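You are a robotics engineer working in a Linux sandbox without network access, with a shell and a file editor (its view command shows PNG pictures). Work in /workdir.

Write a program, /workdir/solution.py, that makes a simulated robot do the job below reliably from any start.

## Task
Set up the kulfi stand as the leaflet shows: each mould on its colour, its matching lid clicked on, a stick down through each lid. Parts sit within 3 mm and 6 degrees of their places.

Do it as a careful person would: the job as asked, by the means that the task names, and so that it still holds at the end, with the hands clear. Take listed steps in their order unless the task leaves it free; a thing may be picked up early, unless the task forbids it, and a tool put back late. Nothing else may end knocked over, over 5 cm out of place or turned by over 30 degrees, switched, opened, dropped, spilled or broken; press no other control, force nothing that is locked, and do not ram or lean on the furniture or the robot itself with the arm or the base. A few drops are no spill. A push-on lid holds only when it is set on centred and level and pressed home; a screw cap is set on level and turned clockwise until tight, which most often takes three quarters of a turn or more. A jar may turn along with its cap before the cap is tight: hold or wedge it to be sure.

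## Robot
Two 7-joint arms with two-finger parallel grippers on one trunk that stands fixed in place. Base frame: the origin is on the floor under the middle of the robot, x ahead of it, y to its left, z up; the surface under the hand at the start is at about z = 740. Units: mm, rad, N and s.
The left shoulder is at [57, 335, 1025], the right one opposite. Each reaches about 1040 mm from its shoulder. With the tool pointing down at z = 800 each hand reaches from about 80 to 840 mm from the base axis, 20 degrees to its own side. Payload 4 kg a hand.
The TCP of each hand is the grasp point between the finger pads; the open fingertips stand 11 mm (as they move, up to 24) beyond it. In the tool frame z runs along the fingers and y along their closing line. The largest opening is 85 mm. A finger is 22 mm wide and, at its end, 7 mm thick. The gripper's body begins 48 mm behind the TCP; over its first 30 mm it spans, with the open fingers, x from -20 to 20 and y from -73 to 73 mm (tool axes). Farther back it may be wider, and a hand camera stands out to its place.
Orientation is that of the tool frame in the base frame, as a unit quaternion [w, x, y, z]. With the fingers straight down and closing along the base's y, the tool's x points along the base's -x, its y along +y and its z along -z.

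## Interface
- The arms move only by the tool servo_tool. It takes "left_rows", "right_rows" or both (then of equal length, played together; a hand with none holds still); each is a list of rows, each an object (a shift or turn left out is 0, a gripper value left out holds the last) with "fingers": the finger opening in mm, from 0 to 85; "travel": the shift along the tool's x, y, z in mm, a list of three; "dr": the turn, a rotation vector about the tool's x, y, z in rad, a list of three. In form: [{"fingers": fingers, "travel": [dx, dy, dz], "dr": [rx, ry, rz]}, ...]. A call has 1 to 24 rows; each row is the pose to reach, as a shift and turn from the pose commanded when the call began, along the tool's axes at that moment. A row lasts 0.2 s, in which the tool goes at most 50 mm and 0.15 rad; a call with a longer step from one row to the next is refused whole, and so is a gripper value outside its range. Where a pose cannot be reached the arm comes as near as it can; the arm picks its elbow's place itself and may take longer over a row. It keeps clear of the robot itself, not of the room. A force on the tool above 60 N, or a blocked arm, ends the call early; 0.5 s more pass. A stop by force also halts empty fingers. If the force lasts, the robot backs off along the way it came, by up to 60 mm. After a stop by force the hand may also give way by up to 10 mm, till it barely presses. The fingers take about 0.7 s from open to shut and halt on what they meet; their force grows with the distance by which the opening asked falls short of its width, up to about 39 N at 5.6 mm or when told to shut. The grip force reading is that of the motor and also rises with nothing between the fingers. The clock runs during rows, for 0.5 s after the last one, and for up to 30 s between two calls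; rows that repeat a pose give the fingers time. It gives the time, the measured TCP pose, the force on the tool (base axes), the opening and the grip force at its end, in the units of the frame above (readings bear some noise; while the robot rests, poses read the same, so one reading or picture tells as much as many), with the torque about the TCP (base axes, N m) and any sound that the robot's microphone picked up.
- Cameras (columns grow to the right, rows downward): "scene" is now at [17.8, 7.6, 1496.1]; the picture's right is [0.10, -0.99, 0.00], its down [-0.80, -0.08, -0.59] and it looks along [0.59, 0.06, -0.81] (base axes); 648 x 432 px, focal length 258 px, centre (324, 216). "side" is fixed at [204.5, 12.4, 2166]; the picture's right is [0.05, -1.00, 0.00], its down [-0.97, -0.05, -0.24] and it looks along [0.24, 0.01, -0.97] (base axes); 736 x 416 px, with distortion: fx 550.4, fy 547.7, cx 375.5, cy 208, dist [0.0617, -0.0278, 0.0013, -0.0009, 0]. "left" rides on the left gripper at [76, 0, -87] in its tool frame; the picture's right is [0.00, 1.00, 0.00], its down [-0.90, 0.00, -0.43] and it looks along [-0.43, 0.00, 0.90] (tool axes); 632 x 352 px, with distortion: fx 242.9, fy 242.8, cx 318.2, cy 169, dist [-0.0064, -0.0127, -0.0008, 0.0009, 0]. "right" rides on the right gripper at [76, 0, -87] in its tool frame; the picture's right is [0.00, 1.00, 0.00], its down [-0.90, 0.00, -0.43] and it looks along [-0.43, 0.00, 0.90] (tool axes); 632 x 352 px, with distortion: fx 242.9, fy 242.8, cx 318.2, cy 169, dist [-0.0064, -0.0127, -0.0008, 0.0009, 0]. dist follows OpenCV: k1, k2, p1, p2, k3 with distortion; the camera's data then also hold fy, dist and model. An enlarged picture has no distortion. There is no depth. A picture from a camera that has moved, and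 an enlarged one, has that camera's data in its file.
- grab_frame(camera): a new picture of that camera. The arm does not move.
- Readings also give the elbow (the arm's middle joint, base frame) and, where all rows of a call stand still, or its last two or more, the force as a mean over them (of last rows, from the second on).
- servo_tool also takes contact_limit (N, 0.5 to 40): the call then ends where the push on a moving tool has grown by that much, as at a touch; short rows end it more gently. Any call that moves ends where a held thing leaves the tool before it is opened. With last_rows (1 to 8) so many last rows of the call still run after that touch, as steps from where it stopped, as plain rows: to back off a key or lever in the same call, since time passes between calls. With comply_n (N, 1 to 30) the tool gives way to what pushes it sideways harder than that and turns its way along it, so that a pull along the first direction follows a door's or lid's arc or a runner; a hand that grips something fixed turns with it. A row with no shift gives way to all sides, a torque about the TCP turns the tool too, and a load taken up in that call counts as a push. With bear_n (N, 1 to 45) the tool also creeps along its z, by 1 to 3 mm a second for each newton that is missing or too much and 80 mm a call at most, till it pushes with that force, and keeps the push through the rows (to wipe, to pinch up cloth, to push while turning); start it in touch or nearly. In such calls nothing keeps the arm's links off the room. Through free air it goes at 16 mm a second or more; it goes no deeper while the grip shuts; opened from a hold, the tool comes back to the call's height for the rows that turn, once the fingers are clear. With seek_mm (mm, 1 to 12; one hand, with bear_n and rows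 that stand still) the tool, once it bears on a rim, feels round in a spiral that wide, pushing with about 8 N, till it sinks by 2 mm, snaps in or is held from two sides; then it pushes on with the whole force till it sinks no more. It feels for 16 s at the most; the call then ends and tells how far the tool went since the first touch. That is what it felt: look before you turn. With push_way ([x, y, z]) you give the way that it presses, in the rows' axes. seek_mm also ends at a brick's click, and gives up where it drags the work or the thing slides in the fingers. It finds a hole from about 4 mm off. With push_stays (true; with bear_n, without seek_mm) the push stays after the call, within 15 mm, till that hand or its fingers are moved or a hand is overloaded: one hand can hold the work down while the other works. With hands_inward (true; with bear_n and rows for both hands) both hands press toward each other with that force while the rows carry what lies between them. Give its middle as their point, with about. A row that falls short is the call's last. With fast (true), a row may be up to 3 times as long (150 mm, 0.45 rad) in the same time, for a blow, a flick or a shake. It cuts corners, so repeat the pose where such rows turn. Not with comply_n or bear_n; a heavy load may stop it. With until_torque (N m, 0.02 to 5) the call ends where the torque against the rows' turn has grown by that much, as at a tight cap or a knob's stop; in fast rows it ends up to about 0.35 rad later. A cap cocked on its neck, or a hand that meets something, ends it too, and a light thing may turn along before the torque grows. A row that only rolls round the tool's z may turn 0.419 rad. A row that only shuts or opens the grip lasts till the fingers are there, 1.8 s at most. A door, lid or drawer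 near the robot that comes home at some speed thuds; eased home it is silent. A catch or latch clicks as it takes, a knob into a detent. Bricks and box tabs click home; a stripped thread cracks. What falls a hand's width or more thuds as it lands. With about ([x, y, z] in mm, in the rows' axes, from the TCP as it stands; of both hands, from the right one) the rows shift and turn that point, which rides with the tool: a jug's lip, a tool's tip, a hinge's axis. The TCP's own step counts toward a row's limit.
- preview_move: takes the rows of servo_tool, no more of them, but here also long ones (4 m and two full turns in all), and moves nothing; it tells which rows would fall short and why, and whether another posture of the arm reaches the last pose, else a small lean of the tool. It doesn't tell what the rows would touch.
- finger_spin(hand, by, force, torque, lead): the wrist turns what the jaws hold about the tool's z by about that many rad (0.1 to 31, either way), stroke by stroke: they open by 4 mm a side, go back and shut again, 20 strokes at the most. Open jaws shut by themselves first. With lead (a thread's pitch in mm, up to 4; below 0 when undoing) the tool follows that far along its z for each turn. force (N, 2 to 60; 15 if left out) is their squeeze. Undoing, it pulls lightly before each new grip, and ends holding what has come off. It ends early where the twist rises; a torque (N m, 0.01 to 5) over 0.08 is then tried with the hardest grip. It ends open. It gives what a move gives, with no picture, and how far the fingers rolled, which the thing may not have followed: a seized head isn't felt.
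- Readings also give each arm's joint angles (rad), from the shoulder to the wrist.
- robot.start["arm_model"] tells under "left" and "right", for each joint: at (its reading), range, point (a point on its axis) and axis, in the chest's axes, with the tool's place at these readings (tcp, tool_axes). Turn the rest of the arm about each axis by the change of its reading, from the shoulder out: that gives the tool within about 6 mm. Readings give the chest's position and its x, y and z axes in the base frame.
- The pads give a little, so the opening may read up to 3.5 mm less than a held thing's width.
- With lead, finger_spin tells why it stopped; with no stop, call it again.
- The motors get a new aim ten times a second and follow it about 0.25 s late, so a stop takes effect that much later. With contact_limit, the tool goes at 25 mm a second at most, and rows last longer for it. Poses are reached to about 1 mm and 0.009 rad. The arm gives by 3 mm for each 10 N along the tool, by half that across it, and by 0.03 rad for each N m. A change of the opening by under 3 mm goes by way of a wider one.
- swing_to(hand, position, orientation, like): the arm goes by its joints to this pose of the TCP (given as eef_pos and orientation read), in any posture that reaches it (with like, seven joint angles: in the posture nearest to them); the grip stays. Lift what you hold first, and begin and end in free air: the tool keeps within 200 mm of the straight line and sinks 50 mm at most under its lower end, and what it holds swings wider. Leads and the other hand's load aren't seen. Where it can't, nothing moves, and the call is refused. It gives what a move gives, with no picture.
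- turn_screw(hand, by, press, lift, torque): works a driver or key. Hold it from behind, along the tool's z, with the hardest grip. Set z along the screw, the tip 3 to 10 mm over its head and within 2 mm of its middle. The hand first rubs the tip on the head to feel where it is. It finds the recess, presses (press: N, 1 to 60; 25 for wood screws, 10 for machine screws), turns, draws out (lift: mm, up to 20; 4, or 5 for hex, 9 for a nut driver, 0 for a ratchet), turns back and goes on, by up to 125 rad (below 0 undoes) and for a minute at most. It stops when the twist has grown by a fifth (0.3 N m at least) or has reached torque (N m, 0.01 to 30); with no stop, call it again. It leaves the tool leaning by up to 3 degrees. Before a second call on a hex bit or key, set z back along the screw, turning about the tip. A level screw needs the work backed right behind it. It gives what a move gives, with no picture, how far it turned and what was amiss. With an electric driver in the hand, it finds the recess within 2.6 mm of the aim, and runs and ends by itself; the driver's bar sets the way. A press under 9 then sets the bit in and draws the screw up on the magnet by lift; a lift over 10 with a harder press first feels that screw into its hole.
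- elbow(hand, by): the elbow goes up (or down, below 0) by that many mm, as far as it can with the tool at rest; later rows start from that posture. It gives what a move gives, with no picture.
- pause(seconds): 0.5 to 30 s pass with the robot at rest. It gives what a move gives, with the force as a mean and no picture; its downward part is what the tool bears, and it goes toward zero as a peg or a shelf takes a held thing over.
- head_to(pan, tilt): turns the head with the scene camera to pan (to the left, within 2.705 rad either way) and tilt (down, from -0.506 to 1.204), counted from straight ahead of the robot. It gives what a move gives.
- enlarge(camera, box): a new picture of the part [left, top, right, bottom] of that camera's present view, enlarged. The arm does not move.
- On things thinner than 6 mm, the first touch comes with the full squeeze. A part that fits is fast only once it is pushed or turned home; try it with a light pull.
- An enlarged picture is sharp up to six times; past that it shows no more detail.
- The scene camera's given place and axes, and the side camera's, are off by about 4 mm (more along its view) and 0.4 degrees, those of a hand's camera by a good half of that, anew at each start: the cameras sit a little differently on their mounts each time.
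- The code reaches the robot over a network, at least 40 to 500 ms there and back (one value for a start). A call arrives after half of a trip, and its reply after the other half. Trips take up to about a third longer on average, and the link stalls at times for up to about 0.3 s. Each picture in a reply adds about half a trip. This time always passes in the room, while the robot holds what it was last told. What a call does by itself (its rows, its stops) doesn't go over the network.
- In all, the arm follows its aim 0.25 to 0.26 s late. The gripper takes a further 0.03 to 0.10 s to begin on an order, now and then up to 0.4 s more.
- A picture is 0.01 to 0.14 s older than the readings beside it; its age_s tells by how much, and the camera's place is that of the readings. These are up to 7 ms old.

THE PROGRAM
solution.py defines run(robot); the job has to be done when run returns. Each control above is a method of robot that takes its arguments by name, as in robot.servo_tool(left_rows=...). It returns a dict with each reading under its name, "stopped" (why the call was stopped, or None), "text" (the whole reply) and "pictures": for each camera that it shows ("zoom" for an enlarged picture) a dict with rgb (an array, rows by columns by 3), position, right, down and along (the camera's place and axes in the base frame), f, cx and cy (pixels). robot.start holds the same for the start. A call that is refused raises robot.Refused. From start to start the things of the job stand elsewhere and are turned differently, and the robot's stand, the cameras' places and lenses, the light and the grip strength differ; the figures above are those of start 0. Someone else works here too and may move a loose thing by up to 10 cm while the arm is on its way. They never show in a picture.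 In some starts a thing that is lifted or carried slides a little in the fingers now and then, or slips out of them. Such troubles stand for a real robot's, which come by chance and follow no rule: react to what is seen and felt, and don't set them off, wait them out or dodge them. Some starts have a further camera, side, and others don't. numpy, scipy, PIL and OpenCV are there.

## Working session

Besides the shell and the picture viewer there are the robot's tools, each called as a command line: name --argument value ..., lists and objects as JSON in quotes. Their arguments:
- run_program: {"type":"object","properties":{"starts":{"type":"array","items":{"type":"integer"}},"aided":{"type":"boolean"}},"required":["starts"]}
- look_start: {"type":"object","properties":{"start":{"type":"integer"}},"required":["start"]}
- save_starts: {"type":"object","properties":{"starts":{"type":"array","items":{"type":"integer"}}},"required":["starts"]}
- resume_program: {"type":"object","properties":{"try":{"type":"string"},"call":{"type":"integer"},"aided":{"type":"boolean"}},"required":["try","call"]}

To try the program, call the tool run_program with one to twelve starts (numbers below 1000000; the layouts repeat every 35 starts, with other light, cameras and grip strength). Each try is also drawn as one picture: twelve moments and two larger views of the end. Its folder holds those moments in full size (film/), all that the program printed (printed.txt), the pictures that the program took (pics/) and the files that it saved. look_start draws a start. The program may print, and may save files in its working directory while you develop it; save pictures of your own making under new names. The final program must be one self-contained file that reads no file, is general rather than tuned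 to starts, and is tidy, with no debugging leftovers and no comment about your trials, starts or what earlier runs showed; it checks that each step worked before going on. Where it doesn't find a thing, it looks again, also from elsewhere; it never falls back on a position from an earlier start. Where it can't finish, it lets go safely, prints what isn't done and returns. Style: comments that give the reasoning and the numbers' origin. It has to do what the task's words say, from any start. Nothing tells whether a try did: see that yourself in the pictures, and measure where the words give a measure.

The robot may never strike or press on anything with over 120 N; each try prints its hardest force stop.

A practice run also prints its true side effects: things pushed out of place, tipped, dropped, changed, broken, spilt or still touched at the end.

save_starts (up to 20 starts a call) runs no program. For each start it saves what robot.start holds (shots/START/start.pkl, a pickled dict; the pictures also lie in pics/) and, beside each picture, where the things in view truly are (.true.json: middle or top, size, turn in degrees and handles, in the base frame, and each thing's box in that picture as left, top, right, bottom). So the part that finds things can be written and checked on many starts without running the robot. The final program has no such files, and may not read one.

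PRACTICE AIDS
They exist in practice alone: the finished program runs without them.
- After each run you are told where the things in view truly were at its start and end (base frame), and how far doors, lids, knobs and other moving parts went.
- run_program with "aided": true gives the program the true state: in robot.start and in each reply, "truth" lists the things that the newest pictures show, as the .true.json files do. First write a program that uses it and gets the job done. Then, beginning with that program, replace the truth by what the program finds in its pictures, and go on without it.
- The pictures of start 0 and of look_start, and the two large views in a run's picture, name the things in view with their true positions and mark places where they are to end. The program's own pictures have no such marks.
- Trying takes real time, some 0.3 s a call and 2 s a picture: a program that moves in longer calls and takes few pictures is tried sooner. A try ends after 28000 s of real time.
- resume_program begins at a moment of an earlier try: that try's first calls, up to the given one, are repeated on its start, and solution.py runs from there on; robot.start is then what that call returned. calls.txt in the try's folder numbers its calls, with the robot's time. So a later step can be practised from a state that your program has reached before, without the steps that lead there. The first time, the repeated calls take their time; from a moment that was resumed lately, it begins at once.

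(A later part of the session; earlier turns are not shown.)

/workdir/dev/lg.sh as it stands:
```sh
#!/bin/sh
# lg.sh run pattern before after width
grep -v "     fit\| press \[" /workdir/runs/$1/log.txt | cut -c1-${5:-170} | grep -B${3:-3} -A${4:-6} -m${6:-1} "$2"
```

run_program --starts '[12,14,15,17,18,1,3,5]' --aided true

```text
start 12: the program ran to its end; ended at 971 s after 560 calls; force stops 0; side effects: none; picture: runs/020_start12/film.png
truly, at the start (base frame, mm): kulfi stand middle [587.0, 84.0, 775.0], turned -172.0 degrees; white mould holder middle [621.0, 372.0, 754.0], turned 12.0 degrees; orange kulfi mould middle [686.0, -69.0, 782.0], turned -18.0 degrees; bamboo stick middle [529.0, 254.0, 817.0], turned -78.0 degrees; green kulfi mould middle [544.0, -37.0, 782.0], turned -16.0 degrees; bamboo stick middle [603.0, 270.0, 817.0], turned -78.0 degrees; pink kulfi mould middle [427.0, -37.0, 783.0], turned 164.0 degrees; bamboo stick middle [677.0, 285.0, 817.0], turned -78.0 degrees; blue kulfi mould middle [387.0, -322.0, 783.0], turned 150.0 degrees; bamboo stick middle [752.0, 300.0, 817.0], turned -78.0 degrees; orange mould lid middle [392.0, -171.0, 750.0], turned 135.0 degrees; green mould lid middle [653.0, -381.0, 750.0], turned -13.0 degrees; pink mould lid middle [485.0, -380.0, 750.0], turned 109.0 degrees; blue mould lid middle [507.0, -140.0, 750.0], turned 85.0 degrees; kulfi parts board middle [630.0, 328.0, 759.0], turned -78.0 degrees; kulfi parts board middle [581.0, -252.0, 749.0], turned -86.0 degrees
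truly, at the end (base frame, mm): kulfi stand middle [587.0, 84.0, 775.0], turned -172.0 degrees; white mould holder middle [586.0, 84.0, 801.0], turned 8.0 degrees; orange kulfi mould middle [679.0, 97.0, 793.0], turned -17.0 degrees; bamboo stick middle [529.0, 254.0, 817.0], turned -78.0 degrees; green kulfi mould middle [617.0, 88.0, 793.0], turned 1.0 degrees; bamboo stick middle [603.0, 270.0, 817.0], turned -78.0 degrees; pink kulfi mould middle [556.0, 80.0, 793.0], turned 167.0 degrees; bamboo stick middle [677.0, 285.0, 817.0], turned -78.0 degrees; blue kulfi mould middle [495.0, 72.0, 793.0], turned 142.0 degrees; bamboo stick middle [752.0, 300.0, 817.0], turned -78.0 degrees; orange mould lid middle [679.0, 97.0, 838.0], turned 142.0 degrees; green mould lid middle [384.0, 240.0, 750.0], turned -72.0 degrees; pink mould lid middle [556.0, 80.0, 838.0], turned 46.0 degrees; blue mould lid middle [505.0, -141.0, 750.0], turned 85.0 degrees; kulfi parts board middle [630.0, 328.0, 759.0], turned -78.0 degrees
The right arm was stopped: chaos: the held thing left the tool.
The right arm was stopped: chaos: the held thing left the tool.
The right arm was stopped: chaos: the held thing left the tool.
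The fingers met something on their way to the green lid.
The fingers met something on their way to the green lid.
The left arm does not get to [354. 153. 991.].
The left arm does not get to [ 330.  560. 1060.].
The left arm does not get to [ 330.  560. 1060.].
The left arm does not get to [ 330.  560. 1060.].
The left arm does not get to [ 330.  560. 1060.].
The left arm does not get to [ 330.  560. 1060.].
The left arm does not get to [ 330.  560. 1060.].
The left arm does not get to [ 330.  560. 1060.].
The left arm does not get to [ 330.  560. 1060.].
The left arm does not get to [ 330.  560. 1060.].
The left arm does not get to [ 330.  560. 1060.].
The left arm does not get to [ 330.  560. 1060.].
The left arm does not get to [ 330.  560. 1060.].
The left arm does not get to [ 330.  560. 1060.].
The left arm does not get to [ 330.  560. 1060.].
The left arm does not get to [ 330.  560. 1060.].
The left arm does not get to [ 330.  560. 1060.].
The left arm does not get to [ 330.  560. 1060.].
The left arm does not get to [ 330.  560. 1060.].
The left arm does not get to [ 330.  560. 1060.].
The left arm does not get to [ 330.  560. 1060.].
The left arm does not get to [ 330.  560. 1060.].
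The left arm does not get to [ 330.  560. 1060.].
The left arm does not get to [ 330.  560. 1060.].
The left arm does not get to [ 330.  560. 1060.].
The left arm does not get to [ 330.  560. 1060.].
The left arm does not get to [ 330.  560. 1060.].
The left arm does not get to [ 330.  560. 1060.].
The left arm does not get to [ 330.  560. 1060.].
The left arm does not get to [ 330.  560. 1060.].
Not done: green lid, blue lid, stick for the orange mould, stick for the green mould, stick for the pink mould, stick for the blue mould.
calls 560 pics 107 real 696 cpu 107

start 14: the program ran to its end; ended at 1072 s after 650 calls; force stops 0; side effects: none; picture: runs/020_start14/film.png
truly, at the start (base frame, mm): kulfi stand middle [491.0, -10.0, 775.0], turned -34.0 degrees; white mould holder middle [662.0, 321.0, 754.0], turned 14.0 degrees; orange kulfi mould middle [466.0, -340.0, 782.0], turned 150.0 degrees; bamboo stick middle [574.0, 200.0, 817.0], turned -76.0 degrees; green kulfi mould middle [555.0, -438.0, 782.0], turned -76.0 degrees; bamboo stick middle [648.0, 218.0, 817.0], turned -76.0 degrees; pink kulfi mould middle [731.0, -67.0, 782.0], turned 98.0 degrees; bamboo stick middle [722.0, 236.0, 817.0], turned -76.0 degrees; blue kulfi mould middle [708.0, -430.0, 783.0], turned 161.0 degrees; bamboo stick middle [795.0, 254.0, 817.0], turned -76.0 degrees; orange mould lid middle [626.0, -342.0, 760.0], turned -85.0 degrees; green mould lid middle [829.0, -397.0, 750.0], turned 126.0 degrees; pink mould lid middle [464.0, -232.0, 750.0], turned 149.0 degrees; blue mould lid middle [737.0, -285.0, 760.0], turned -57.0 degrees; kulfi parts board middle [661.0, -294.0, 749.0], turned -85.0 degrees; kulfi parts board middle [672.0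, 277.0, 759.0], turned -76.0 degrees
truly, at the end (base frame, mm): kulfi stand middle [491.0, -10.0, 775.0], turned -34.0 degrees; white mould holder middle [491.0, -10.0, 801.0], turned -34.0 degrees; orange kulfi mould middle [412.0, 42.0, 794.0], turned -163.0 degrees; bamboo stick middle [574.0, 200.0, 817.0], turned -76.0 degrees; green kulfi mould middle [465.0, 7.0, 793.0], turned -75.0 degrees; bamboo stick middle [648.0, 218.0, 817.0], turned -76.0 degrees; pink kulfi mould middle [516.0, -27.0, 793.0], turned 85.0 degrees; bamboo stick middle [722.0, 236.0, 817.0], turned -76.0 degrees; blue kulfi mould middle [568.0, -62.0, 793.0], turned 165.0 degrees; bamboo stick middle [795.0, 254.0, 817.0], turned -76.0 degrees; orange mould lid middle [412.0, 42.0, 838.0], turned 111.0 degrees; green mould lid middle [389.0, -170.0, 750.0], turned -35.0 degrees; pink mould lid middle [516.0, -27.0, 838.0], turned 139.0 degrees; blue mould lid middle [568.0, -62.0, 838.0], turned -39.0 degrees; kulfi parts board middle [661.0, -294.0, 749.0], turned -85.0 degrees
The left arm was stopped: chaos: the held thing left the tool.
The right arm was stopped: chaos: the held thing left the tool.
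The right arm was stopped: chaos: the held thing left the tool.
Something new has come near the orange lid.
The right arm was stopped: chaos: the held thing left the tool.
The orange lid does not sit in the fingers as it did.
The right arm was stopped: chaos: the held thing left the tool.
The right arm does not get to [352. -95. 992.].
The right arm does not get to [ 330. -560. 1060.].
The right arm does not get to [ 330. -560. 1060.].
The right arm does not get to [ 330. -560. 1060.].
The right arm does not get to [ 330. -560. 1060.].
The right arm does not get to [ 330. -560. 1060.].
The right arm does not get to [ 330. -560. 1060.].
The right arm does not get to [ 330. -560. 1060.].
The right arm does not get to [ 330. -560. 1060.].
The right arm does not get to [ 330. -560. 1060.].
The right arm does not get to [ 330. -560. 1060.].
The right arm does not get to [ 330. -560. 1060.].
The right arm does not get to [ 330. -560. 1060.].
The right arm does not get to [ 330. -560. 1060.].
The right arm does not get to [ 330. -560. 1060.].
The right arm does not get to [ 330. -560. 1060.].
The right arm does not get to [ 330. -560. 1060.].
The right arm does not get to [ 330. -560. 1060.].
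The right arm does not get to [ 330. -560. 1060.].
The right arm does not get to [ 330. -560. 1060.].
The right arm does not get to [ 330. -560. 1060.].
The right arm does not get to [ 330. -560. 1060.].
The right arm does not get to [ 330. -560. 1060.].
The right arm does not get to [ 330. -560. 1060.].
The right arm does not get to [ 330. -560. 1060.].
The right arm does not get to [ 330. -560. 1060.].
The right arm does not get to [ 330. -560. 1060.].
The right arm does not get to [ 330. -560. 1060.].
Not done: green lid, stick for the orange mould, stick for the green mould, stick for the pink mould, stick for the blue mould.
calls 650 pics 134 real 819 cpu 139

start 15: the program ran to its end; ended at 1195 s after 812 calls; force stops 0; side effects: none; picture: runs/020_start15/film.png
truly, at the start (base frame, mm): kulfi stand middle [553.0, 39.0, 775.0], turned 12.0 degrees; white mould holder middle [630.0, 317.0, 754.0], turned 9.0 degrees; orange kulfi mould middle [835.0, -289.0, 782.0], turned -130.0 degrees; bamboo stick middle [534.0, 203.0, 817.0], turned -81.0 degrees; green kulfi mould middle [474.0, -212.0, 792.0], turned -30.0 degrees; bamboo stick middle [608.0, 215.0, 817.0], turned -81.0 degrees; pink kulfi mould middle [441.0, -106.0, 783.0], turned 132.0 degrees; bamboo stick middle [684.0, 228.0, 817.0], turned -81.0 degrees; blue kulfi mould middle [405.0, -245.0, 783.0], turned -90.0 degrees; bamboo stick middle [758.0, 240.0, 817.0], turned -81.0 degrees; orange mould lid middle [699.0, -85.0, 750.0], turned -43.0 degrees; green mould lid middle [676.0, -378.0, 750.0], turned -57.0 degrees; pink mould lid middle [571.0, -405.0, 750.0], turned 30.0 degrees; blue mould lid middle [514.0, -124.0, 750.0], turned -172.0 degrees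; kulfi parts board middle [637.0, 273.0, 759.0], turned -81.0 degrees; kulfi parts board middle [615.0, -270.0, 749.0], turned -78.0 degrees
truly, at the end (base frame, mm): kulfi stand middle [470.0, 26.0, 775.0], turned 11.0 degrees; white mould holder middle [470.0, 25.0, 801.0], turned 11.0 degrees; orange kulfi mould middle [377.0, 7.0, 793.0], turned -156.0 degrees; bamboo stick middle [377.0, 7.0, 822.0], turned -70.0 degrees; green kulfi mould middle [439.0, 20.0, 794.0], turned -29.0 degrees; bamboo stick middle [440.0, 20.0, 823.0], turned -73.0 degrees; pink kulfi mould middle [499.0, 31.0, 793.0], turned 123.0 degrees; bamboo stick middle [499.0, 32.0, 822.0], turned -78.0 degrees; blue kulfi mould middle [561.0, 43.0, 793.0], turned 45.0 degrees; bamboo stick middle [561.0, 43.0, 823.0], turned -83.0 degrees; orange mould lid middle [377.0, 7.0, 838.0], turned -40.0 degrees; green mould lid middle [439.0, 20.0, 838.0], turned 10.0 degrees; pink mould lid middle [499.0, 31.0, 838.0], turned 86.0 degrees; blue mould lid middle [561.0, 43.0, 838.0], turned -142.0 degrees
The right camera does not see the stand where it was.
The left arm was stopped: chaos: the held thing left the tool.
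The right arm was stopped: chaos: the held thing left the tool.
The right arm was stopped: chaos: the held thing left the tool.
The left arm was stopped: stopped in row 1 (left hand): the held thing left the tool; the commanded pose is now the measured one.
The kulfi stand is set up.
calls 812 pics 177 real 944 cpu 90

start 17: the program ran to its end; ended at 1420 s after 755 calls; force stops 0; side effects: none; picture: runs/020_start17/film.png
truly, at the start (base frame, mm): kulfi stand middle [625.0, 0.0, 775.0], turned -90.0 degrees; white mould holder middle [665.0, 323.0, 754.0], turned 11.0 degrees; orange kulfi mould middle [591.0, -433.0, 782.0], turned 107.0 degrees; bamboo stick middle [573.0, 205.0, 817.0], turned -79.0 degrees; green kulfi mould middle [537.0, 14.0, 782.0], turned -98.0 degrees; bamboo stick middle [647.0, 220.0, 817.0], turned -79.0 degrees; pink kulfi mould middle [711.0, -268.0, 792.0], turned -71.0 degrees; bamboo stick middle [722.0, 235.0, 817.0], turned -79.0 degrees; blue kulfi mould middle [452.0, -71.0, 783.0], turned -52.0 degrees; bamboo stick middle [796.0, 250.0, 817.0], turned -79.0 degrees; orange mould lid middle [492.0, -351.0, 750.0], turned -180.0 degrees; green mould lid middle [874.0, -257.0, 750.0], turned 65.0 degrees; pink mould lid middle [445.0, -147.0, 750.0], turned 107.0 degrees; blue mould lid middle [679.0, -373.0, 757.0], turned -19.0 degrees; kulfi parts board middle [665.0, -270.0, 749.0], turned -78.0 degrees; kulfi parts board middle [674.0, 279.0, 759.0], turned -79.0 degrees
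truly, at the end (base frame, mm): kulfi stand middle [625.0, 0.0, 775.0], turned -90.0 degrees; white mould holder middle [625.0, 0.0, 801.0], turned 90.0 degrees; orange kulfi mould middle [624.0, 92.0, 793.0], turned -139.0 degrees; bamboo stick middle [624.0, 93.0, 823.0], turned -78.0 degrees; green kulfi mould middle [625.0, 31.0, 793.0], turned -95.0 degrees; bamboo stick middle [625.0, 31.0, 822.0], turned -138.0 degrees; pink kulfi mould middle [625.0, -30.0, 793.0], turned -108.0 degrees; bamboo stick middle [625.0, -31.0, 823.0], turned -151.0 degrees; blue kulfi mould middle [625.0, -94.0, 793.0], turned -51.0 degrees; bamboo stick middle [624.0, -93.0, 823.0], turned -92.0 degrees; orange mould lid middle [624.0, 92.0, 838.0], turned 174.0 degrees; green mould lid middle [625.0, 31.0, 838.0], turned 19.0 degrees; pink mould lid middle [625.0, -30.0, 838.0], turned 53.0 degrees; blue mould lid middle [625.0, -94.0, 838.0], turned -42.0 degrees
The right arm was stopped: chaos: the held thing left the tool.
The right arm was stopped: chaos: the held thing left the tool.
The blue lid is not where it was.
The right arm was stopped: chaos: the held thing left the tool.
The right arm was stopped: chaos: the held thing left the tool.
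The kulfi stand is set up.
calls 755 pics 163 real 1028 cpu 114

start 18: the program ran to its end; ended at 876 s after 509 calls; force stops 0; side effects: none; picture: runs/020_start18/film.png
truly, at the start (base frame, mm): kulfi stand middle [567.0, 20.0, 775.0], turned 0.0 degrees; white mould holder middle [611.0, 261.0, 754.0], turned 11.0 degrees; orange kulfi mould middle [503.0, -472.0, 782.0], turned -96.0 degrees; bamboo stick middle [519.0, 143.0, 817.0], turned -79.0 degrees; green kulfi mould middle [685.0, -259.0, 792.0], turned 176.0 degrees; bamboo stick middle [593.0, 158.0, 817.0], turned -79.0 degrees; pink kulfi mould middle [722.0, -148.0, 783.0], turned -97.0 degrees; bamboo stick middle [668.0, 173.0, 817.0], turned -79.0 degrees; blue kulfi mould middle [574.0, -448.0, 783.0], turned 51.0 degrees; bamboo stick middle [742.0, 188.0, 817.0], turned -79.0 degrees; orange mould lid middle [683.0, -455.0, 750.0], turned -106.0 degrees; green mould lid middle [709.0, -71.0, 750.0], turned 80.0 degrees; pink mould lid middle [437.0, -199.0, 750.0], turned 61.0 degrees; blue mould lid middle [544.0, -219.0, 756.0], turned -45.0 degrees; kulfi parts board middle [615.0, -320.0, 749.0], turned -78.0 degrees; kulfi parts board middle [620.0, 217.0, 759.0], turned -79.0 degrees
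truly, at the end (base frame, mm): kulfi stand middle [567.0, 20.0, 775.0], turned 0.0 degrees; white mould holder middle [567.0, 20.0, 801.0], turned 0.0 degrees; orange kulfi mould middle [473.0, 20.0, 793.0], turned -84.0 degrees; bamboo stick middle [473.0, 21.0, 822.0], turned -80.0 degrees; green kulfi mould middle [535.0, 20.0, 793.0], turned -178.0 degrees; bamboo stick middle [536.0, 20.0, 822.0], turned -79.0 degrees; pink kulfi mould middle [597.0, 21.0, 793.0], turned -92.0 degrees; bamboo stick middle [597.0, 21.0, 822.0], turned -80.0 degrees; blue kulfi mould middle [659.0, 20.0, 793.0], turned 69.0 degrees; bamboo stick middle [660.0, 20.0, 822.0], turned -79.0 degrees; orange mould lid middle [473.0, 20.0, 838.0], turned -105.0 degrees; green mould lid middle [535.0, 20.0, 838.0], turned 53.0 degrees; pink mould lid middle [597.0, 21.0, 838.0], turned -146.0 degrees; blue mould lid middle [659.0, 20.0, 838.0], turned 7.0 degrees
The left arm was stopped: chaos: the held thing left the tool.
The right arm was stopped: chaos: the held thing left the tool.
The kulfi stand is set up.
calls 509 pics 126 real 750 cpu 114

start 1: the program ran to its end; ended at 1383 s after 757 calls; force stops 0; side effects: none; picture: runs/020_start1/film.png
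truly, at the start (base frame, mm): kulfi stand middle [575.0, 0.0, 775.0], turned -90.0 degrees; white mould holder middle [605.0, 323.0, 754.0], turned 15.0 degrees; orange kulfi mould middle [471.0, -94.0, 782.0], turned 48.0 degrees; bamboo stick middle [519.0, 201.0, 817.0], turned -75.0 degrees; green kulfi mould middle [432.0, -321.0, 782.0], turned -48.0 degrees; bamboo stick middle [592.0, 220.0, 817.0], turned -75.0 degrees; pink kulfi mould middle [669.0, 81.0, 782.0], turned 6.0 degrees; bamboo stick middle [666.0, 239.0, 817.0], turned -76.0 degrees; blue kulfi mould middle [708.0, -82.0, 783.0], turned -107.0 degrees; bamboo stick middle [739.0, 258.0, 817.0], turned -75.0 degrees; orange mould lid middle [555.0, -418.0, 750.0], turned 121.0 degrees; green mould lid middle [727.0, -272.0, 760.0], turned -19.0 degrees; pink mould lid middle [815.0, -331.0, 750.0], turned 35.0 degrees; blue mould lid middle [654.0, -348.0, 760.0], turned 16.0 degrees; kulfi parts board middle [616.0, 280.0, 759.0], turned -75.0 degrees; kulfi parts board middle [615.0, -270.0, 749.0], turned -78.0 degrees
truly, at the end (base frame, mm): kulfi stand middle [575.0, 0.0, 775.0], turned -90.0 degrees; white mould holder middle [575.0, 0.0, 801.0], turned -90.0 degrees; orange kulfi mould middle [575.0, 93.0, 793.0], turned 45.0 degrees; bamboo stick middle [576.0, 93.0, 822.0], turned -133.0 degrees; green kulfi mould middle [575.0, 31.0, 793.0], turned -97.0 degrees; bamboo stick middle [574.0, 31.0, 822.0], turned 123.0 degrees; pink kulfi mould middle [575.0, -30.0, 793.0], turned 49.0 degrees; bamboo stick middle [575.0, -31.0, 823.0], turned -121.0 degrees; blue kulfi mould middle [574.0, -93.0, 793.0], turned -61.0 degrees; bamboo stick middle [575.0, -92.0, 822.0], turned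 -138.0 degrees; orange mould lid middle [575.0, 93.0, 838.0], turned 116.0 degrees; green mould lid middle [575.0, 31.0, 838.0], turned -70.0 degrees; pink mould lid middle [575.0, -30.0, 838.0], turned 100.0 degrees; blue mould lid middle [574.0, -93.0, 838.0], turned -20.0 degrees
The left arm was stopped: chaos: the held thing left the tool.
The right arm was stopped: chaos: the held thing left the tool.
The right arm was stopped: chaos: the held thing left the tool.
The right arm was stopped: chaos: the held thing left the tool.
The left arm was stopped: chaos: the held thing left the tool.
The kulfi stand is set up.
calls 757 pics 164 real 1004 cpu 91

start 3: the program ran to its end; ended at 1079 s after 648 calls; force stops 0; side effects: none; picture: runs/020_start3/film.png
truly, at the start (base frame, mm): kulfi stand middle [575.0, 50.0, 775.0], turned -90.0 degrees; white mould holder middle [603.0, 369.0, 754.0], turned 13.0 degrees; orange kulfi mould middle [523.0, -182.0, 792.0], turned 168.0 degrees; bamboo stick middle [513.0, 249.0, 817.0], turned -77.0 degrees; green kulfi mould middle [431.0, -48.0, 782.0], turned 152.0 degrees; bamboo stick middle [587.0, 266.0, 817.0], turned -77.0 degrees; pink kulfi mould middle [672.0, 64.0, 782.0], turned 77.0 degrees; bamboo stick middle [661.0, 283.0, 817.0], turned -77.0 degrees; blue kulfi mould middle [581.0, -384.0, 782.0], turned -46.0 degrees; bamboo stick middle [735.0, 299.0, 817.0], turned -77.0 degrees; orange mould lid middle [777.0, -242.0, 758.0], turned 58.0 degrees; green mould lid middle [653.0, -101.0, 755.0], turned 90.0 degrees; pink mould lid middle [487.0, -336.0, 760.0], turned 141.0 degrees; blue mould lid middle [714.0, -334.0, 750.0], turned -29.0 degrees; kulfi parts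 board middle [603.0, -239.0, 749.0], turned -72.0 degrees; kulfi parts board middle [613.0, 325.0, 759.0], turned -77.0 degrees
truly, at the end (base frame, mm): kulfi stand middle [575.0, 50.0, 775.0], turned -90.0 degrees; white mould holder middle [575.0, 50.0, 801.0], turned 90.0 degrees; orange kulfi mould middle [575.0, 144.0, 793.0], turned 153.0 degrees; bamboo stick middle [575.0, 144.0, 822.0], turned -84.0 degrees; green kulfi mould middle [575.0, 80.0, 793.0], turned 149.0 degrees; bamboo stick middle [576.0, 80.0, 822.0], turned -146.0 degrees; pink kulfi mould middle [574.0, 19.0, 793.0], turned 18.0 degrees; bamboo stick middle [574.0, 20.0, 822.0], turned -75.0 degrees; blue kulfi mould middle [574.0, -43.0, 793.0], turned -44.0 degrees; bamboo stick middle [573.0, -44.0, 823.0], turned 93.0 degrees; orange mould lid middle [575.0, 144.0, 838.0], turned -131.0 degrees; green mould lid middle [575.0, 80.0, 838.0], turned -35.0 degrees; pink mould lid middle [574.0, 19.0, 838.0], turned 162.0 degrees; blue mould lid middle [574.0, -43.0, 838.0], turned -27.0 degrees
The left arm was stopped: chaos: the held thing left the tool.
The right arm was stopped: chaos: the held thing left the tool.
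The right arm was stopped: chaos: the held thing left the tool.
The left arm was stopped: chaos: the held thing left the tool.
The kulfi stand is set up.
calls 648 pics 168 real 874 cpu 129

start 5: the program ran to its end; ended at 1051 s after 652 calls; force stops 0; side effects: none; picture: runs/020_start5/film.png
truly, at the start (base frame, mm): kulfi stand middle [542.0, 100.0, 775.0], turned 4.0 degrees; white mould holder middle [699.0, 364.0, 754.0], turned 13.0 degrees; orange kulfi mould middle [508.0, -187.0, 782.0], turned -35.0 degrees; bamboo stick middle [610.0, 244.0, 817.0], turned -77.0 degrees; green kulfi mould middle [626.0, -271.0, 792.0], turned 59.0 degrees; bamboo stick middle [684.0, 261.0, 817.0], turned -77.0 degrees; pink kulfi mould middle [727.0, -340.0, 782.0], turned 31.0 degrees; bamboo stick middle [758.0, 278.0, 817.0], turned -77.0 degrees; blue kulfi mould middle [710.0, -219.0, 792.0], turned 8.0 degrees; bamboo stick middle [832.0, 295.0, 817.0], turned -77.0 degrees; orange mould lid middle [636.0, -345.0, 758.0], turned 64.0 degrees; green mould lid middle [869.0, -265.0, 760.0], turned 97.0 degrees; pink mould lid middle [656.0, -44.0, 750.0], turned 80.0 degrees; blue mould lid middle [550.0, -335.0, 756.0], turned 5.0 degrees; kulfi parts board middle [708.0, -233.0, 749.0], turned -81.0 degrees; kulfi parts board middle [710.0, 320.0, 759.0], turned -77.0 degrees
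truly, at the end (base frame, mm): kulfi stand middle [542.0, 100.0, 775.0], turned 4.0 degrees; white mould holder middle [543.0, 99.0, 801.0], turned 4.0 degrees; orange kulfi mould middle [450.0, 92.0, 793.0], turned -36.0 degrees; bamboo stick middle [451.0, 92.0, 822.0], turned -83.0 degrees; green kulfi mould middle [513.0, 96.0, 793.0], turned 113.0 degrees; bamboo stick middle [512.0, 96.0, 822.0], turned -81.0 degrees; pink kulfi mould middle [573.0, 102.0, 793.0], turned 38.0 degrees; bamboo stick middle [573.0, 101.0, 822.0], turned -75.0 degrees; blue kulfi mould middle [635.0, 106.0, 793.0], turned 64.0 degrees; bamboo stick middle [635.0, 107.0, 822.0], turned -153.0 degrees; orange mould lid middle [450.0, 92.0, 838.0], turned 76.0 degrees; green mould lid middle [513.0, 96.0, 838.0], turned 122.0 degrees; pink mould lid middle [573.0, 102.0, 838.0], turned 99.0 degrees; blue mould lid middle [635.0, 106.0, 838.0], turned -153.0 degrees
The left arm was stopped: chaos: the held thing left the tool.
The right arm was stopped: chaos: the held thing left the tool.
The right arm was stopped: chaos: the held thing left the tool.
The right arm was stopped: stopped in row 8 (right hand): the held thing left the tool; the commanded pose is now the measured one.
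The fingers closed badly on the pink lid.
The right arm was stopped: chaos: the held thing left the tool.
The right arm was stopped: chaos: the held thing left the tool.
The right arm was stopped: chaos: the held thing left the tool.
The kulfi stand is set up.
calls 652 pics 178 real 905 cpu 138
```

```bash
cd /workdir && dev/lg.sh 020_start12 "does not get to \[354" 34 10 210; echo ======; dev/lg.sh 020_start14 "does not get to \[352" 22 8 210
```

```text
[324 t550]   grip 0 -> 51.2 F [0.  0.2 0. ]
[325 t551] FETCHED green lid right lean -0 cost 0.9 [ 6.3  0.  17. ] 
[327 t556]   !! servo_tool None thud [ 329.7  561.2 1060.1] [610.3 -61.4 890.5]
[327 t556] CHAOS drop green lid [610.3 -61.4 890.5]
[329 t559]   grip 0 -> 0.0 F [-0.3 -0.4 -0.4]
[329 t559] PRINT The right arm was stopped: chaos: the held thing left the tool.
[336 t566] SURVEY 333 missing [] [('stand', 587, 84, 751, 0), ('leaflet', 783, 57, 740, 0), ('board wit', 630, 329, 750, 0), ('board wit', 580, -252, 750, 0), ('green lid', 629, -85, 746, 5), ('blue lid', 506, 
[343 t585] FOUND green lid [623.2 -84.  751.8] tilt 178  ERR [ 0.  -0.1 -2.7] tilt 180
[351 t607]   seen green lid [624.  -84.6 755.3] tilt 180  ERR [ 1.  -0.6  0.8] tilt 180
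[355 t616]   last look [-0.2  0.3  0. ]
[357 t619]   settle err [ 0.3  0.5 -1.1] [ 0.   0.2 -0. ]
[358 t621]   sink to 768.4 at 775.5 touched True F [0.2 0.4 0.2]
[358 t621] PRINT The fingers met something on their way to the green lid.
[367 t633] SURVEY 364 missing [] [('stand', 587, 84, 751, 0), ('leaflet', 783, 57, 740, 0), ('board wit', 630, 329, 750, 0), ('board wit', 580, -252, 750, 0), ('green lid', 629, -85, 746, 5), ('blue lid', 506, 
[374 t651] FOUND green lid [623.  -84.  750.6] tilt 177  ERR [ 0.2  0.  -3.9] tilt 180
[379 t678]   seen green lid [623.5 -84.5 755.2] tilt 180  ERR [ 0.5 -0.5  0.7] tilt 180
[386 t698]   seen green lid [624.  -84.5 755.3] tilt 180  ERR [ 1.  -0.5  0.8] tilt 180
[391 t708]   last look [-0.1 -0.1  0. ]
[394 t713]   settle err [ 0.7 -0.2 -0.4] [ 0.1 -0.  -0.1]
[395 t715]   sink to 768.5 at 776.2 touched True F [-0.2  0.7  0.8]
[395 t715] PRINT The fingers met something on their way to the green lid.
[404 t727] SURVEY 401 missing [] [('stand', 587, 84, 751, 0), ('leaflet', 783, 57, 740, 0), ('board wit', 630, 329, 750, 0), ('board wit', 579, -252, 750, 0), ('green lid', 629, -85, 746, 5), ('blue lid', 506, 
[410 t744] FOUND green lid [623.3 -84.  750.5] tilt 174  ERR [-0.1  0.3 -4. ] tilt 180
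[417 t765]   seen green lid [623.8 -84.5 755.1] tilt 180  ERR [ 0.8 -0.5  0.6] tilt 180
[421 t779]   last look [0.2 0.  0. ]
[423 t782]   settle err [ 0.2 -0.5  0.4] [-0.  -0.   0.2]
[424 t784]   sink to 763.1 at 762.8 touched False F [ 0.3 -0.7 -0.6]
[425 t786]   grip 0 -> 50.3 F [-0.1  0.3 -0.6]
[426 t787] FETCHED green lid left lean 118 cost 6.4 [ 0.7  0.  17.7] wayside [390.  215.3 778.1] tilt 61
[434 t809]   sink to 785.2 at 784.4 touched False F [-0.2  0.2  0.8]
[435 t811]   grip 60.26 -> 60.7 F [0.5 0.8 0. ]
[442 t825]    short [30.4 68.3 -0.4] [ -0.1   0.2 112.1] rows 27 post 442 1.10 0.00 3.33 [0.723, 0.147, 0.464, 1.902, 3.065, -1.108, 3.06]
[443 t826]    short [30.4 66.4 -0.4] [ -0.1   0.2 112.1] rows 16 post 443 1.10 0.00 3.33 [0.726, 0.148, 0.463, 1.901, 3.063, -1.108, 3.053]
[444 t827]    short [30.3 64.9 -0.3] [ -0.1   0.2 111.6] rows 16 post 443 1.11 0.00 3.33 [0.726, 0.148, 0.459, 1.901, 3.063, -1.108, 3.058]
[444 t827] PRINT The left arm does not get to [354. 153. 991.].
[446 t830]    short [  53.4 -342.   -69.5] [-0.2  0.1 45.2] rows 10 post 442 1.10 0.00 3.33 [0.728, 0.147, 0.459, 1.902, 3.065, -1.108, 3.056]
[447 t831]    short [  53.4 -341.1  -69.5] [-0.2  0.1 45.2] rows 10 post 442 1.10 0.00 3.33 [0.726, 0.147, 0.461, 1.904, 3.065, -1.108, 3.058]
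[448 t832]    short [  53.5 -341.2  -69.5] [-0.2  0.1 45.2] rows 10 post 442 1.10 0.00 3.33 [0.726, 0.147, 0.459, 1.904, 3.065, -1.108, 3.058]
[448 t832] PRINT The left arm does not get to [ 330.  560. 1060.].
[450 t835]    short [  52.5 -341.3  -69.7] [-0.2  0.1 45.2] rows 10 post 441 1.10 0.00 3.33 [0.726, 0.143, 0.459, 1.906, 3.067, -1.107, 3.056]
[451 t836]    short [  52.5 -340.3  -69.5] [-0.2  0.1 45.7] rows 10 post 441 1.10 0.00 3.33 [0.726, 0.141, 0.459, 1.908, 3.067, -1.107, 3.051]
[452 t837]    short [  52.5 -340.4  -69.4] [-0.2  0.1 45.8] rows 10 post 441 1.10 0.00 3.33 [0.726, 0.141, 0.461, 1.906, 3.067, -1.108, 3.049]
[452 t837] PRINT The left arm does not get to [ 330.  560. 1060.].
[454 t840]    short [  51.4 -340.6  -68.3] [-0.2  0.1 45.8] rows 10 post 441 1.11 0.00 3.34 [0.728, 0.138, 0.459, 1.908, 3.068, -1.11, 3.046]
[455 t841]    short [  51.2 -339.2  -68.3] [-0.2  0.1 45.8] rows 10 post 441 1.11 0.00 3.33 [0.726, 0.138, 0.461, 1.908, 3.068, -1.11, 3.049]
======
[481 t799]   grip 60.26 -> 60.8 F [-0.6 -0.1  0.6]
[490 t820] FOUND green lid [ 384.7 -153.2  750.5] tilt 2  ERR [-0.4  0.7  5. ] tilt 180
[494 t827]   seen green lid [ 384.8 -153.2  754.9] tilt 180  ERR [-0.2  0.8  0.4] tilt 180
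[497 t843]   last look [ 0.3  0.1 -0. ]
[500 t847]   settle err [-0.4  0.1 -0.2] [-0.  -0.1 -0.1]
[501 t848]   sink to 772.0 at 772.7 touched False F [-0.4  0.9 -0.4]
[502 t850]   grip 0 -> 50.9 F [-0.5  0.8  0. ]
[503 t852] FETCHED green lid right lean 180 cost 7.2 [ 0.2  0.  17.8] wayside [ 390. -150.  761.] tilt 180
[505 t856]   sink to 766.8 at 772.9 touched True F [-0.6 -0.4  1.6]
[506 t858]   grip 60.26 -> 60.4 F [0.3 0.3 0.5]
[513 t871] FOUND green lid [ 390.5 -149.7  750.8] tilt 174  ERR [ 0.2  0.6 -3.7] tilt 180
[517 t888]   seen green lid [ 389.9 -149.3  754.7] tilt 180  ERR [-0.1  0.7  0.2] tilt 180
[523 t910]   last look [-0.1 -1.  -0. ]
[525 t912]   settle err [ 0.4  0.2 -0.1] [-0.2  0.2 -0.1]
[526 t914]   sink to 765.7 at 765.5 touched False F [-0.5  0.3  0. ]
[527 t916]   grip 0 -> 50.8 F [-0.1 -0.6  0.5]
[528 t917] FETCHED green lid right lean 112 cost 5.6 [-5.1  0.  16.5] wayside [ 390.  -155.3  770.1] tilt 61
[533 t931]   sink to 773.5 at 772.9 touched False F [ 0.4  0.4 -0.7]
[534 t933]   grip 57.26 -> 57.4 F [-0.4 -0.2 -0.1]
[540 t944]    short [ 32.3 -62.2  -0.5] [   0.5    0.  -106.1] rows 27 post 462 1.12 0.00 2.96 [0.796, 0.199, 0.372, 1.833, 3.058, -1.119, 3.063]
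[541 t945]    short [ 32.3 -62.2  -0.5] [   0.5    0.  -106.1] rows 15 post 462 1.12 0.00 2.96 [0.796, 0.199, 0.372, 1.833, 3.058, -1.119, 3.063]
[542 t946]    short [ 32.3 -62.2  -0.5] [   0.5    0.  -106.1] rows 15 post 462 1.12 0.00 2.96 [0.796, 0.199, 0.372, 1.833, 3.058, -1.119, 3.063]
[542 t946] PRINT The right arm does not get to [352. -95. 992.].
[544 t949]    short [ 54.6 403.3 -68.6] [  0.4  -0.2 -35.9] rows 11 post 462 1.12 0.00 2.96 [0.796, 0.199, 0.372, 1.833, 3.058, -1.119, 3.063]
[545 t950]    short [ 53.4 403.4 -67.5] [  0.3   0.3 -35.9] rows 11 post 464 1.13 0.01 2.96 [0.792, 0.201, 0.372, 1.826, 3.054, -1.131, 3.068]
[546 t951]    short [ 52.9 403.2 -67.6] [  0.8   0.4 -35.9] rows 11 post 462 1.12 0.02 2.98 [0.787, 0.195, 0.372, 1.833, 3.046, -1.126, 3.077]
[546 t951] PRINT The right arm does not get to [ 330. -560. 1060.].
[548 t953]    short [ 52.  403.2 -67.9] [  0.7   0.5 -35.8] rows 11 post 462 1.12 0.02 2.98 [0.726, 0.194, 0.295, 1.831, 3.063, -1.124, 3.056]
[549 t954]    short [ 52.  403.2 -67.9] [  0.8   0.5 -35.9] rows 11 post 462 1.12 0.02 2.98 [0.726, 0.194, 0.297, 1.831, 3.063, -1.124, 3.056]
[550 t955]    short [ 51.2 403.2 -67. ] [  1.2   0.6 -35.9] rows 11 post 460 1.12 0.03 2.98 [0.721, 0.187, 0.297, 1.836, 3.056, -1.122, 3.065]
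[550 t955] PRINT The right arm does not get to [ 330. -560. 1060.].
```

```bash
cd /workdir && for s in 15 17 1 3 5 18; do echo == $s; grep -E "CHAOS|PRINT|FOUND|wayside|DRAG|STAND|CALIB|short" runs/020_start$s/log.txt | cut -c1-170; done
```

```text
== 15
[25 t48] PRINT The right camera does not see the stand where it was.
[32 t57] STAND MOVED [480.1  34.  750.7] 11.25
[33 t68]    short [-5.3  5.6  3.8] [-0.1  0.1  0.1] rows 17 post 601 1.21 0.00 4.70 [0.382, 0.85, -0.916, 1.248, 0.656, 1.346, 1.114]
[49 t88] CALIB right [469.6  25.2 750.7] 11.14 [-0.5 -2.9  2.4  0.1 -0.1  0. ]
[69 t120] CALIB left [469.2  24.9 750.7] 11.24 [-0.9 -0.8  1.8 -0.   0.2 -0.2]
[87 t150] CHAOS drop holder [431.7  99.7 925.9]
[89 t153] PRINT The left arm was stopped: chaos: the held thing left the tool.
[102 t175] FOUND holder [440.  103.6 749.3] tilt 7  ERR [-1.  -1.4 -0.7] tilt 8
[184 t290] CHAOS drop blue mould [ 405.  -245.8  940.2]
[186 t292] PRINT The right arm was stopped: chaos: the held thing left the tool.
[201 t320] FOUND blue mould [ 407.4 -189.3  756.9] tilt 82  ERR [ 0.4 -0.3 -1.1] tilt 82
[221 t349] FETCHED blue mould right lean 125 cost 6.0 [-0.8  0.  18.3] wayside [ 390.  -492.2  751.9] tilt 83
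[236 t376] FOUND blue mould [ 390.4 -452.7  756.5] tilt 82  ERR [-0.6 -0.7 -1.5] tilt 82
[241 t389]    short [ 4.  -2.1  8.7] [-0.3  0.1  0.1] rows 25 post 642 0.56 0.45 2.37 [0.836, 1.037, -0.548, 1.049, 0.38, 0.536, 0.265]
[437 t664] CHAOS drop orange lid [695.6 -87.5 877.8]
[439 t666] PRINT The right arm was stopped: chaos: the held thing left the tool.
[453 t689] FOUND orange lid [696.2 -88.5 744.8] tilt 2  ERR [ 0.  -0.5 -0.7] tilt 0
[553 t814] PRINT The left arm was stopped: stopped in row 1 (left hand): the held thing left the tool; the commanded pose is now the measured one.
[566 t836] FOUND stick for the green mould [611.1 217.2 817.5] tilt 0  ERR [0.1 1.2 0.5] tilt 3
[698 t1012] STAND MOVED [469.3  23.4 750.7] 11.27
[812 t1195] PRINT The kulfi stand is set up.
== 17
[25 t59] CALIB right [625.1  -0.1 750.7] -90.12 [ 0.3  0.3 -4.  -0.2 -0.2  0. ]
[43 t95] CALIB left [624.8  -0.7 750.7] -89.99 [-1.9  1.6 -5.2 -0.1  0.2 -0.1]
[198 t372]    short [-0.1  2.8  7.6] [ 0.5 -0.2  0.1] rows 14 post 716 1.53 0.03 3.38 [0.592, 1.023, -0.18, 0.51, 0.133, 1.501, 0.194]
[267 t492] CHAOS drop pink lid [582.7 -57.  878.7]
[269 t495] PRINT The right arm was stopped: chaos: the held thing left the tool.
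[282 t525] FOUND pink lid [557.5 -72.  752. ] tilt 21  ERR [ 0.2 -3.   0.2] tilt 13
[341 t644] CHAOS drop orange lid [582.3  63.1 886. ]
[343 t647] PRINT The right arm was stopped: chaos: the held thing left the tool.
[356 t676] FOUND orange lid [574.    0.4 754.9] tilt 24  ERR [ 0.2 -0.6  0. ] tilt 22
[404 t769] PRINT The blue lid is not where it was.
[421 t803] FOUND blue lid [ 633.5 -401.7  744.5] tilt 2  ERR [-0.3 -0.9 -1. ] tilt 0
[444 t840] CHAOS drop blue lid [625.6 -98.2 862.4]
[446 t844] PRINT The right arm was stopped: chaos: the held thing left the tool.
[460 t872] FOUND blue lid [625.4 -94.8 833. ] tilt 2  ERR [ 0.3 -0.9 -1.5] tilt 0
[520 t972] CHAOS drop green lid [675.8  23.1 875. ]
[522 t976] PRINT The right arm was stopped: chaos: the held thing left the tool.
[535 t1006] FOUND green lid [777.2  23.9 753.3] tilt 175  ERR [-1.1 -1.  -1.2] tilt 180
[551 t1051] FETCHED green lid right lean 118 cost 8.1 [ 0.7  0.  19.9] wayside [450.   24.7 778.1] tilt 61
[574 t1102] FOUND green lid [452.2  -4.4 745.8] tilt 1  ERR [ 0.2 -0.4  0.3] tilt 0
[755 t1419] PRINT The kulfi stand is set up.
== 1
[23 t59] CALIB right [574.6   0.4 750.7] -90.00 [ 0.1  1.1 -5.7 -0.  -0.1 -0. ]
[43 t97] CALIB left [574.2   0.9 750.7] -90.17 [ 0.4  1.3  4.   0.  -0.2 -0. ]
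[58 t125] CHAOS drop holder [632.9 162.8 926. ]
[60 t128] PRINT The left arm was stopped: chaos: the held thing left the tool.
[73 t156] FOUND holder [612.7 247.4 823.1] tilt 31  ERR [-1.3 -1.6 -3.9] tilt 37
[149 t290] CHAOS drop green mould [ 430.5 -320.9  942.8]
[151 t294] PRINT The right arm was stopped: chaos: the held thing left the tool.
[164 t319] FOUND green mould [ 377.2 -296.7  755.9] tilt 83  ERR [-0.8  0.3 -2.1] tilt 82
[176 t343] FETCHED green mould right lean 65 cost 5.1 [ 0.7  0.  17.9] wayside [390. -90. 740.] tilt 0
[190 t375] FOUND green mould [391.8 -91.9 781.8] tilt 0  ERR [-0.2  0.1 -0.2] tilt 0
[342 t627] CHAOS drop green lid [548.8  27.5 891.3]
[344 t630] PRINT The right arm was stopped: chaos: the held thing left the tool.
[355 t654] FOUND green lid [709.6 -60.6 744.3] tilt 0  ERR [-0.4  0.4 -1.2] tilt 0
[409 t744]    short [-4.6 -2.9  5. ] [0.2 0.1 0.2] rows 14 post 675 1.37 0.00 1.33 [0.696, 0.944, -0.187, 0.855, 0.152, 1.353, -1.885]
[457 t817] CHAOS drop pink lid [574.2 -30.  871.1]
[459 t820] PRINT The right arm was stopped: chaos: the held thing left the tool.
[479 t860] FOUND pink lid [572.4 -34.1 837. ] tilt 13  ERR [ 0.1 -0.  -0.6] tilt 15
[529 t944] CHAOS drop stick for the green mould [507.1  35.7 996.8]
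[531 t947] PRINT The left arm was stopped: chaos: the held thing left the tool.
[539 t964]    short [-3.4 -6.1 -2.3] [ 0.1  0.1 -0.4] rows 14 post 671 1.50 0.00 1.51 [-0.04, 0.922, -0.916, 0.852, 0.684, 1.607, 1.304]
[550 t987] FOUND stick for the green mould [470.9  51.2 743. ] tilt 90  ERR [-0.1  1.2  0. ] tilt 90
[569 t1030] FETCHED stick for the green mould right lean 50 cost 8.6 [-4.6  0.  26.7] wayside [356.2 118.5 743. ] tilt 90
[585 t1066] FOUND stick for the green mould [389.1  60.6 743. ] tilt 90  ERR [0.1 1.6 0. ] tilt 90
[603 t1102] FETCHED stick for the green mould right lean 45 cost 8.1 [-4.5  0.  26.4] wayside [356.2 118.5 743. ] tilt 90
[619 t1136] FOUND stick for the green mould [391.3  60.5 743. ] tilt 90  ERR [-0.7  1.5  0. ] tilt 90
[754 t1373] STAND MOVED [573.3   1.2 750.7] -90.37
[757 t1383] PRINT The kulfi stand is set up.
== 3
[19 t42] CALIB right [575.5  50.1 750.7] -90.14 [-1.6  2.2  0.6  0.2 -0.1 -0.1]
[32 t67] CALIB left [575.1  49.5 750.7] -89.97 [-0.6 -1.5  1.  -0.1 -0.1  0.1]
[47 t91] CHAOS drop holder [577.   51.9 844.3]
[49 t94] PRINT The left arm was stopped: chaos: the held thing left the tool.
[61 t116] FOUND holder [576.2  50.1 800.6] tilt 0  ERR [ 1.2 -0.9 -0.4] tilt 0
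[241 t390] CHAOS drop green lid [550.2 118.  894.4]
[243 t393] PRINT The right arm was stopped: chaos: the held thing left the tool.
[256 t415] FOUND green lid [403.6 122.7 746.5] tilt 2  ERR [ 0.7 -0.4  1. ] tilt 0
[308 t500] CHAOS drop orange lid [ 730.2 -125.8  892.4]
[310 t502] PRINT The right arm was stopped: chaos: the held thing left the tool.
[323 t524] FOUND orange lid [755.7 -36.7 764.6] tilt 89  ERR [ 0.3 -0.6 -1.3] tilt 89
[450 t708] CHAOS drop stick for the blue mould [ 630.3  144.4 1037. ]
[452 t711] PRINT The left arm was stopped: chaos: the held thing left the tool.
[465 t732] FOUND stick for the blue mould [655.4 143.1 743. ] tilt 90  ERR [ 1.4 -0.9  0. ] tilt 90
[477 t757] FETCHED stick for the blue mould left lean 60 cost 9.4 [-4.8  0.  25.6] wayside [356.2  31.5 743. ] tilt 90
[490 t781] FOUND stick for the blue mould [389.3  90.8 743. ] tilt 90  ERR [ 0.3 -0.2  0. ] tilt 90
[501 t804] FETCHED stick for the blue mould left lean 50 cost 8.3 [-5.   0.  25.8] wayside [356.2  31.5 743. ] tilt 90
[511 t822] FOUND stick for the blue mould [392.4  89.6 743. ] tilt 90  ERR [ 1.4 -0.4  0. ] tilt 90
[523 t841] FETCHED stick for the blue mould left lean 50 cost 8.3 [-3.6  0.  26.7] wayside [356.2  31.5 743. ] tilt 90
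[537 t872] FOUND stick for the blue mould [391.1  87.9 743. ] tilt 90  ERR [ 0.1 -1.1  0. ] tilt 90
[549 t892] FETCHED stick for the blue mould left lean 50 cost 8.3 [-4.6  0.  25.8] wayside [356.2  31.5 743. ] tilt 90
[563 t922] FOUND stick for the blue mould [390.3  88.8 743. ] tilt 90  ERR [ 1.3 -1.2  0. ] tilt 90
[574 t941] FETCHED stick for the blue mould left lean 50 cost 8.4 [-4.2  0.  26.6] wayside [356.2  31.5 743. ] tilt 90
[587 t970] FOUND stick for the blue mould [388.8  89.1 743. ] tilt 90  ERR [-0.2  0.1  0. ] tilt 90
[648 t1079] PRINT The kulfi stand is set up.
== 5
[19 t46] CALIB right [542.5 100.7 750.7] 3.90 [-0.5 -1.3  1.2  0.2  0.1  0.2]
[32 t70] CALIB left [542.9 100.  750.7] 3.81 [ 0.1  2.3 -0.3 -0.2  0.1 -0.3]
[42 t85] CHAOS drop holder [699.5 363.9 892. ]
[44 t88] PRINT The left arm was stopped: chaos: the held thing left the tool.
[55 t107] FOUND holder [698.7 363.8 754. ] tilt 0  ERR [ 0.7 -0.2  0. ] tilt 0
[92 t162] CHAOS drop orange mould [450.7  93.9 908.5]
[94 t165] PRINT The right arm was stopped: chaos: the held thing left the tool.
[107 t187] FOUND orange mould [449.3  95.4 792.9] tilt 3  ERR [ 1.3  2.4 -0.1] tilt 0
[112 t197] STAND MOVED [543.2  99.1 750.7] 4.03
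[125 t218] CHAOS drop green mould [546.8 -13.7 939.3]
[127 t221] PRINT The right arm was stopped: chaos: the held thing left the tool.
[139 t242] FOUND green mould [578.2 -53.5 756.7] tilt 81  ERR [ 0.2  0.5 -1.3] tilt 82
[229 t371] PRINT The right arm was stopped: stopped in row 8 (right hand): the held thing left the tool; the commanded pose is now the measured one.
[244 t400] FOUND pink lid [556.4  -7.4 749.1] tilt 1  ERR [0.3 0.6 3.6] tilt 180
[261 t435] FETCHED pink lid left lean 112 cost 5.6 [-5.6  0.  17.7] wayside [424.6 -87.4 770.1] tilt 61
[275 t470] FOUND pink lid [446.6 -72.8 744.2] tilt 2  ERR [ 0.5  0.1 -1.3] tilt 0
[289 t495] PRINT The fingers closed badly on the pink lid.
[302 t522] FOUND pink lid [ 407.  -157.2  744.1] tilt 1  ERR [-0.1 -0.2 -1.4] tilt 0
[347 t595] CHAOS drop orange lid [464.2   2.3 880.4]
[349 t598] PRINT The right arm was stopped: chaos: the held thing left the tool.
[360 t619] FOUND orange lid [463.3 -77.1 751.5] tilt 172  ERR [ 0.6 -0.6 -3. ] tilt 180
[371 t644] FETCHED orange lid right lean 112 cost 6.1 [-4.9  0.  18.1] wayside [420.  -95.3 770.1] tilt 61
[384 t674] FOUND orange lid [416.3 -94.7 744.2] tilt 1  ERR [ 0.3  0.3 -1.3] tilt 0
[432 t740] CHAOS drop blue lid [651.1  -0.5 881.9]
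[434 t743] PRINT The right arm was stopped: chaos: the held thing left the tool.
[447 t765] FOUND blue lid [641.8 -25.5 766. ] tilt 89  ERR [0.4 0.  0.1] tilt 89
[501 t842] CHAOS drop green lid [506.6  96.  866.4]
[503 t845] PRINT The right arm was stopped: chaos: the held thing left the tool.
[516 t866] FOUND green lid [513.3  96.8 833.4] tilt 1  ERR [ 1.2  0.8 -1.1] tilt 0
[652 t1051] PRINT The kulfi stand is set up.
== 18
[19 t43] CALIB right [567.1  20.  750.7] -0.05 [-0.7 -0.2 -1.   0.1 -0.1  0.2]
[32 t68] CALIB left [567.   19.5 750.7] 0.29 [-1.  -1.9  3.7  0.2  0.  -0.3]
[169 t286] CHAOS drop pink lid [571.1  64.6 870.9]
[171 t289] PRINT The left arm was stopped: chaos: the held thing left the tool.
[184 t315] FOUND pink lid [572.6 105.6 757.9] tilt 178  ERR [-0.3 -0.3  2.4] tilt 176
[195 t357] FETCHED pink lid left lean 180 cost 9.9 [ 0.3  0.  21. ] wayside [510. 420. 761.] tilt 180
[207 t384] FOUND pink lid [510.4 419.4 755.7] tilt 162 
[221 t413] FETCHED pink lid left lean 112 cost 5.1 [-5.2  0.  16.4] wayside [510.  425.3 770.1] tilt 61
[234 t445] FOUND pink lid [506.2 449.1 747.2] tilt 9  ERR [-0.1 -2.6  1.7] tilt 0
[352 t635] CHAOS drop green lid [709.2 -70.8 890.2]
[354 t638] PRINT The right arm was stopped: chaos: the held thing left the tool.
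[366 t659] FOUND green lid [710.1 -75.  744.9] tilt 3  ERR [-0.1 -0.1 -0.6] tilt 0
[509 t876] PRINT The kulfi stand is set up.
```

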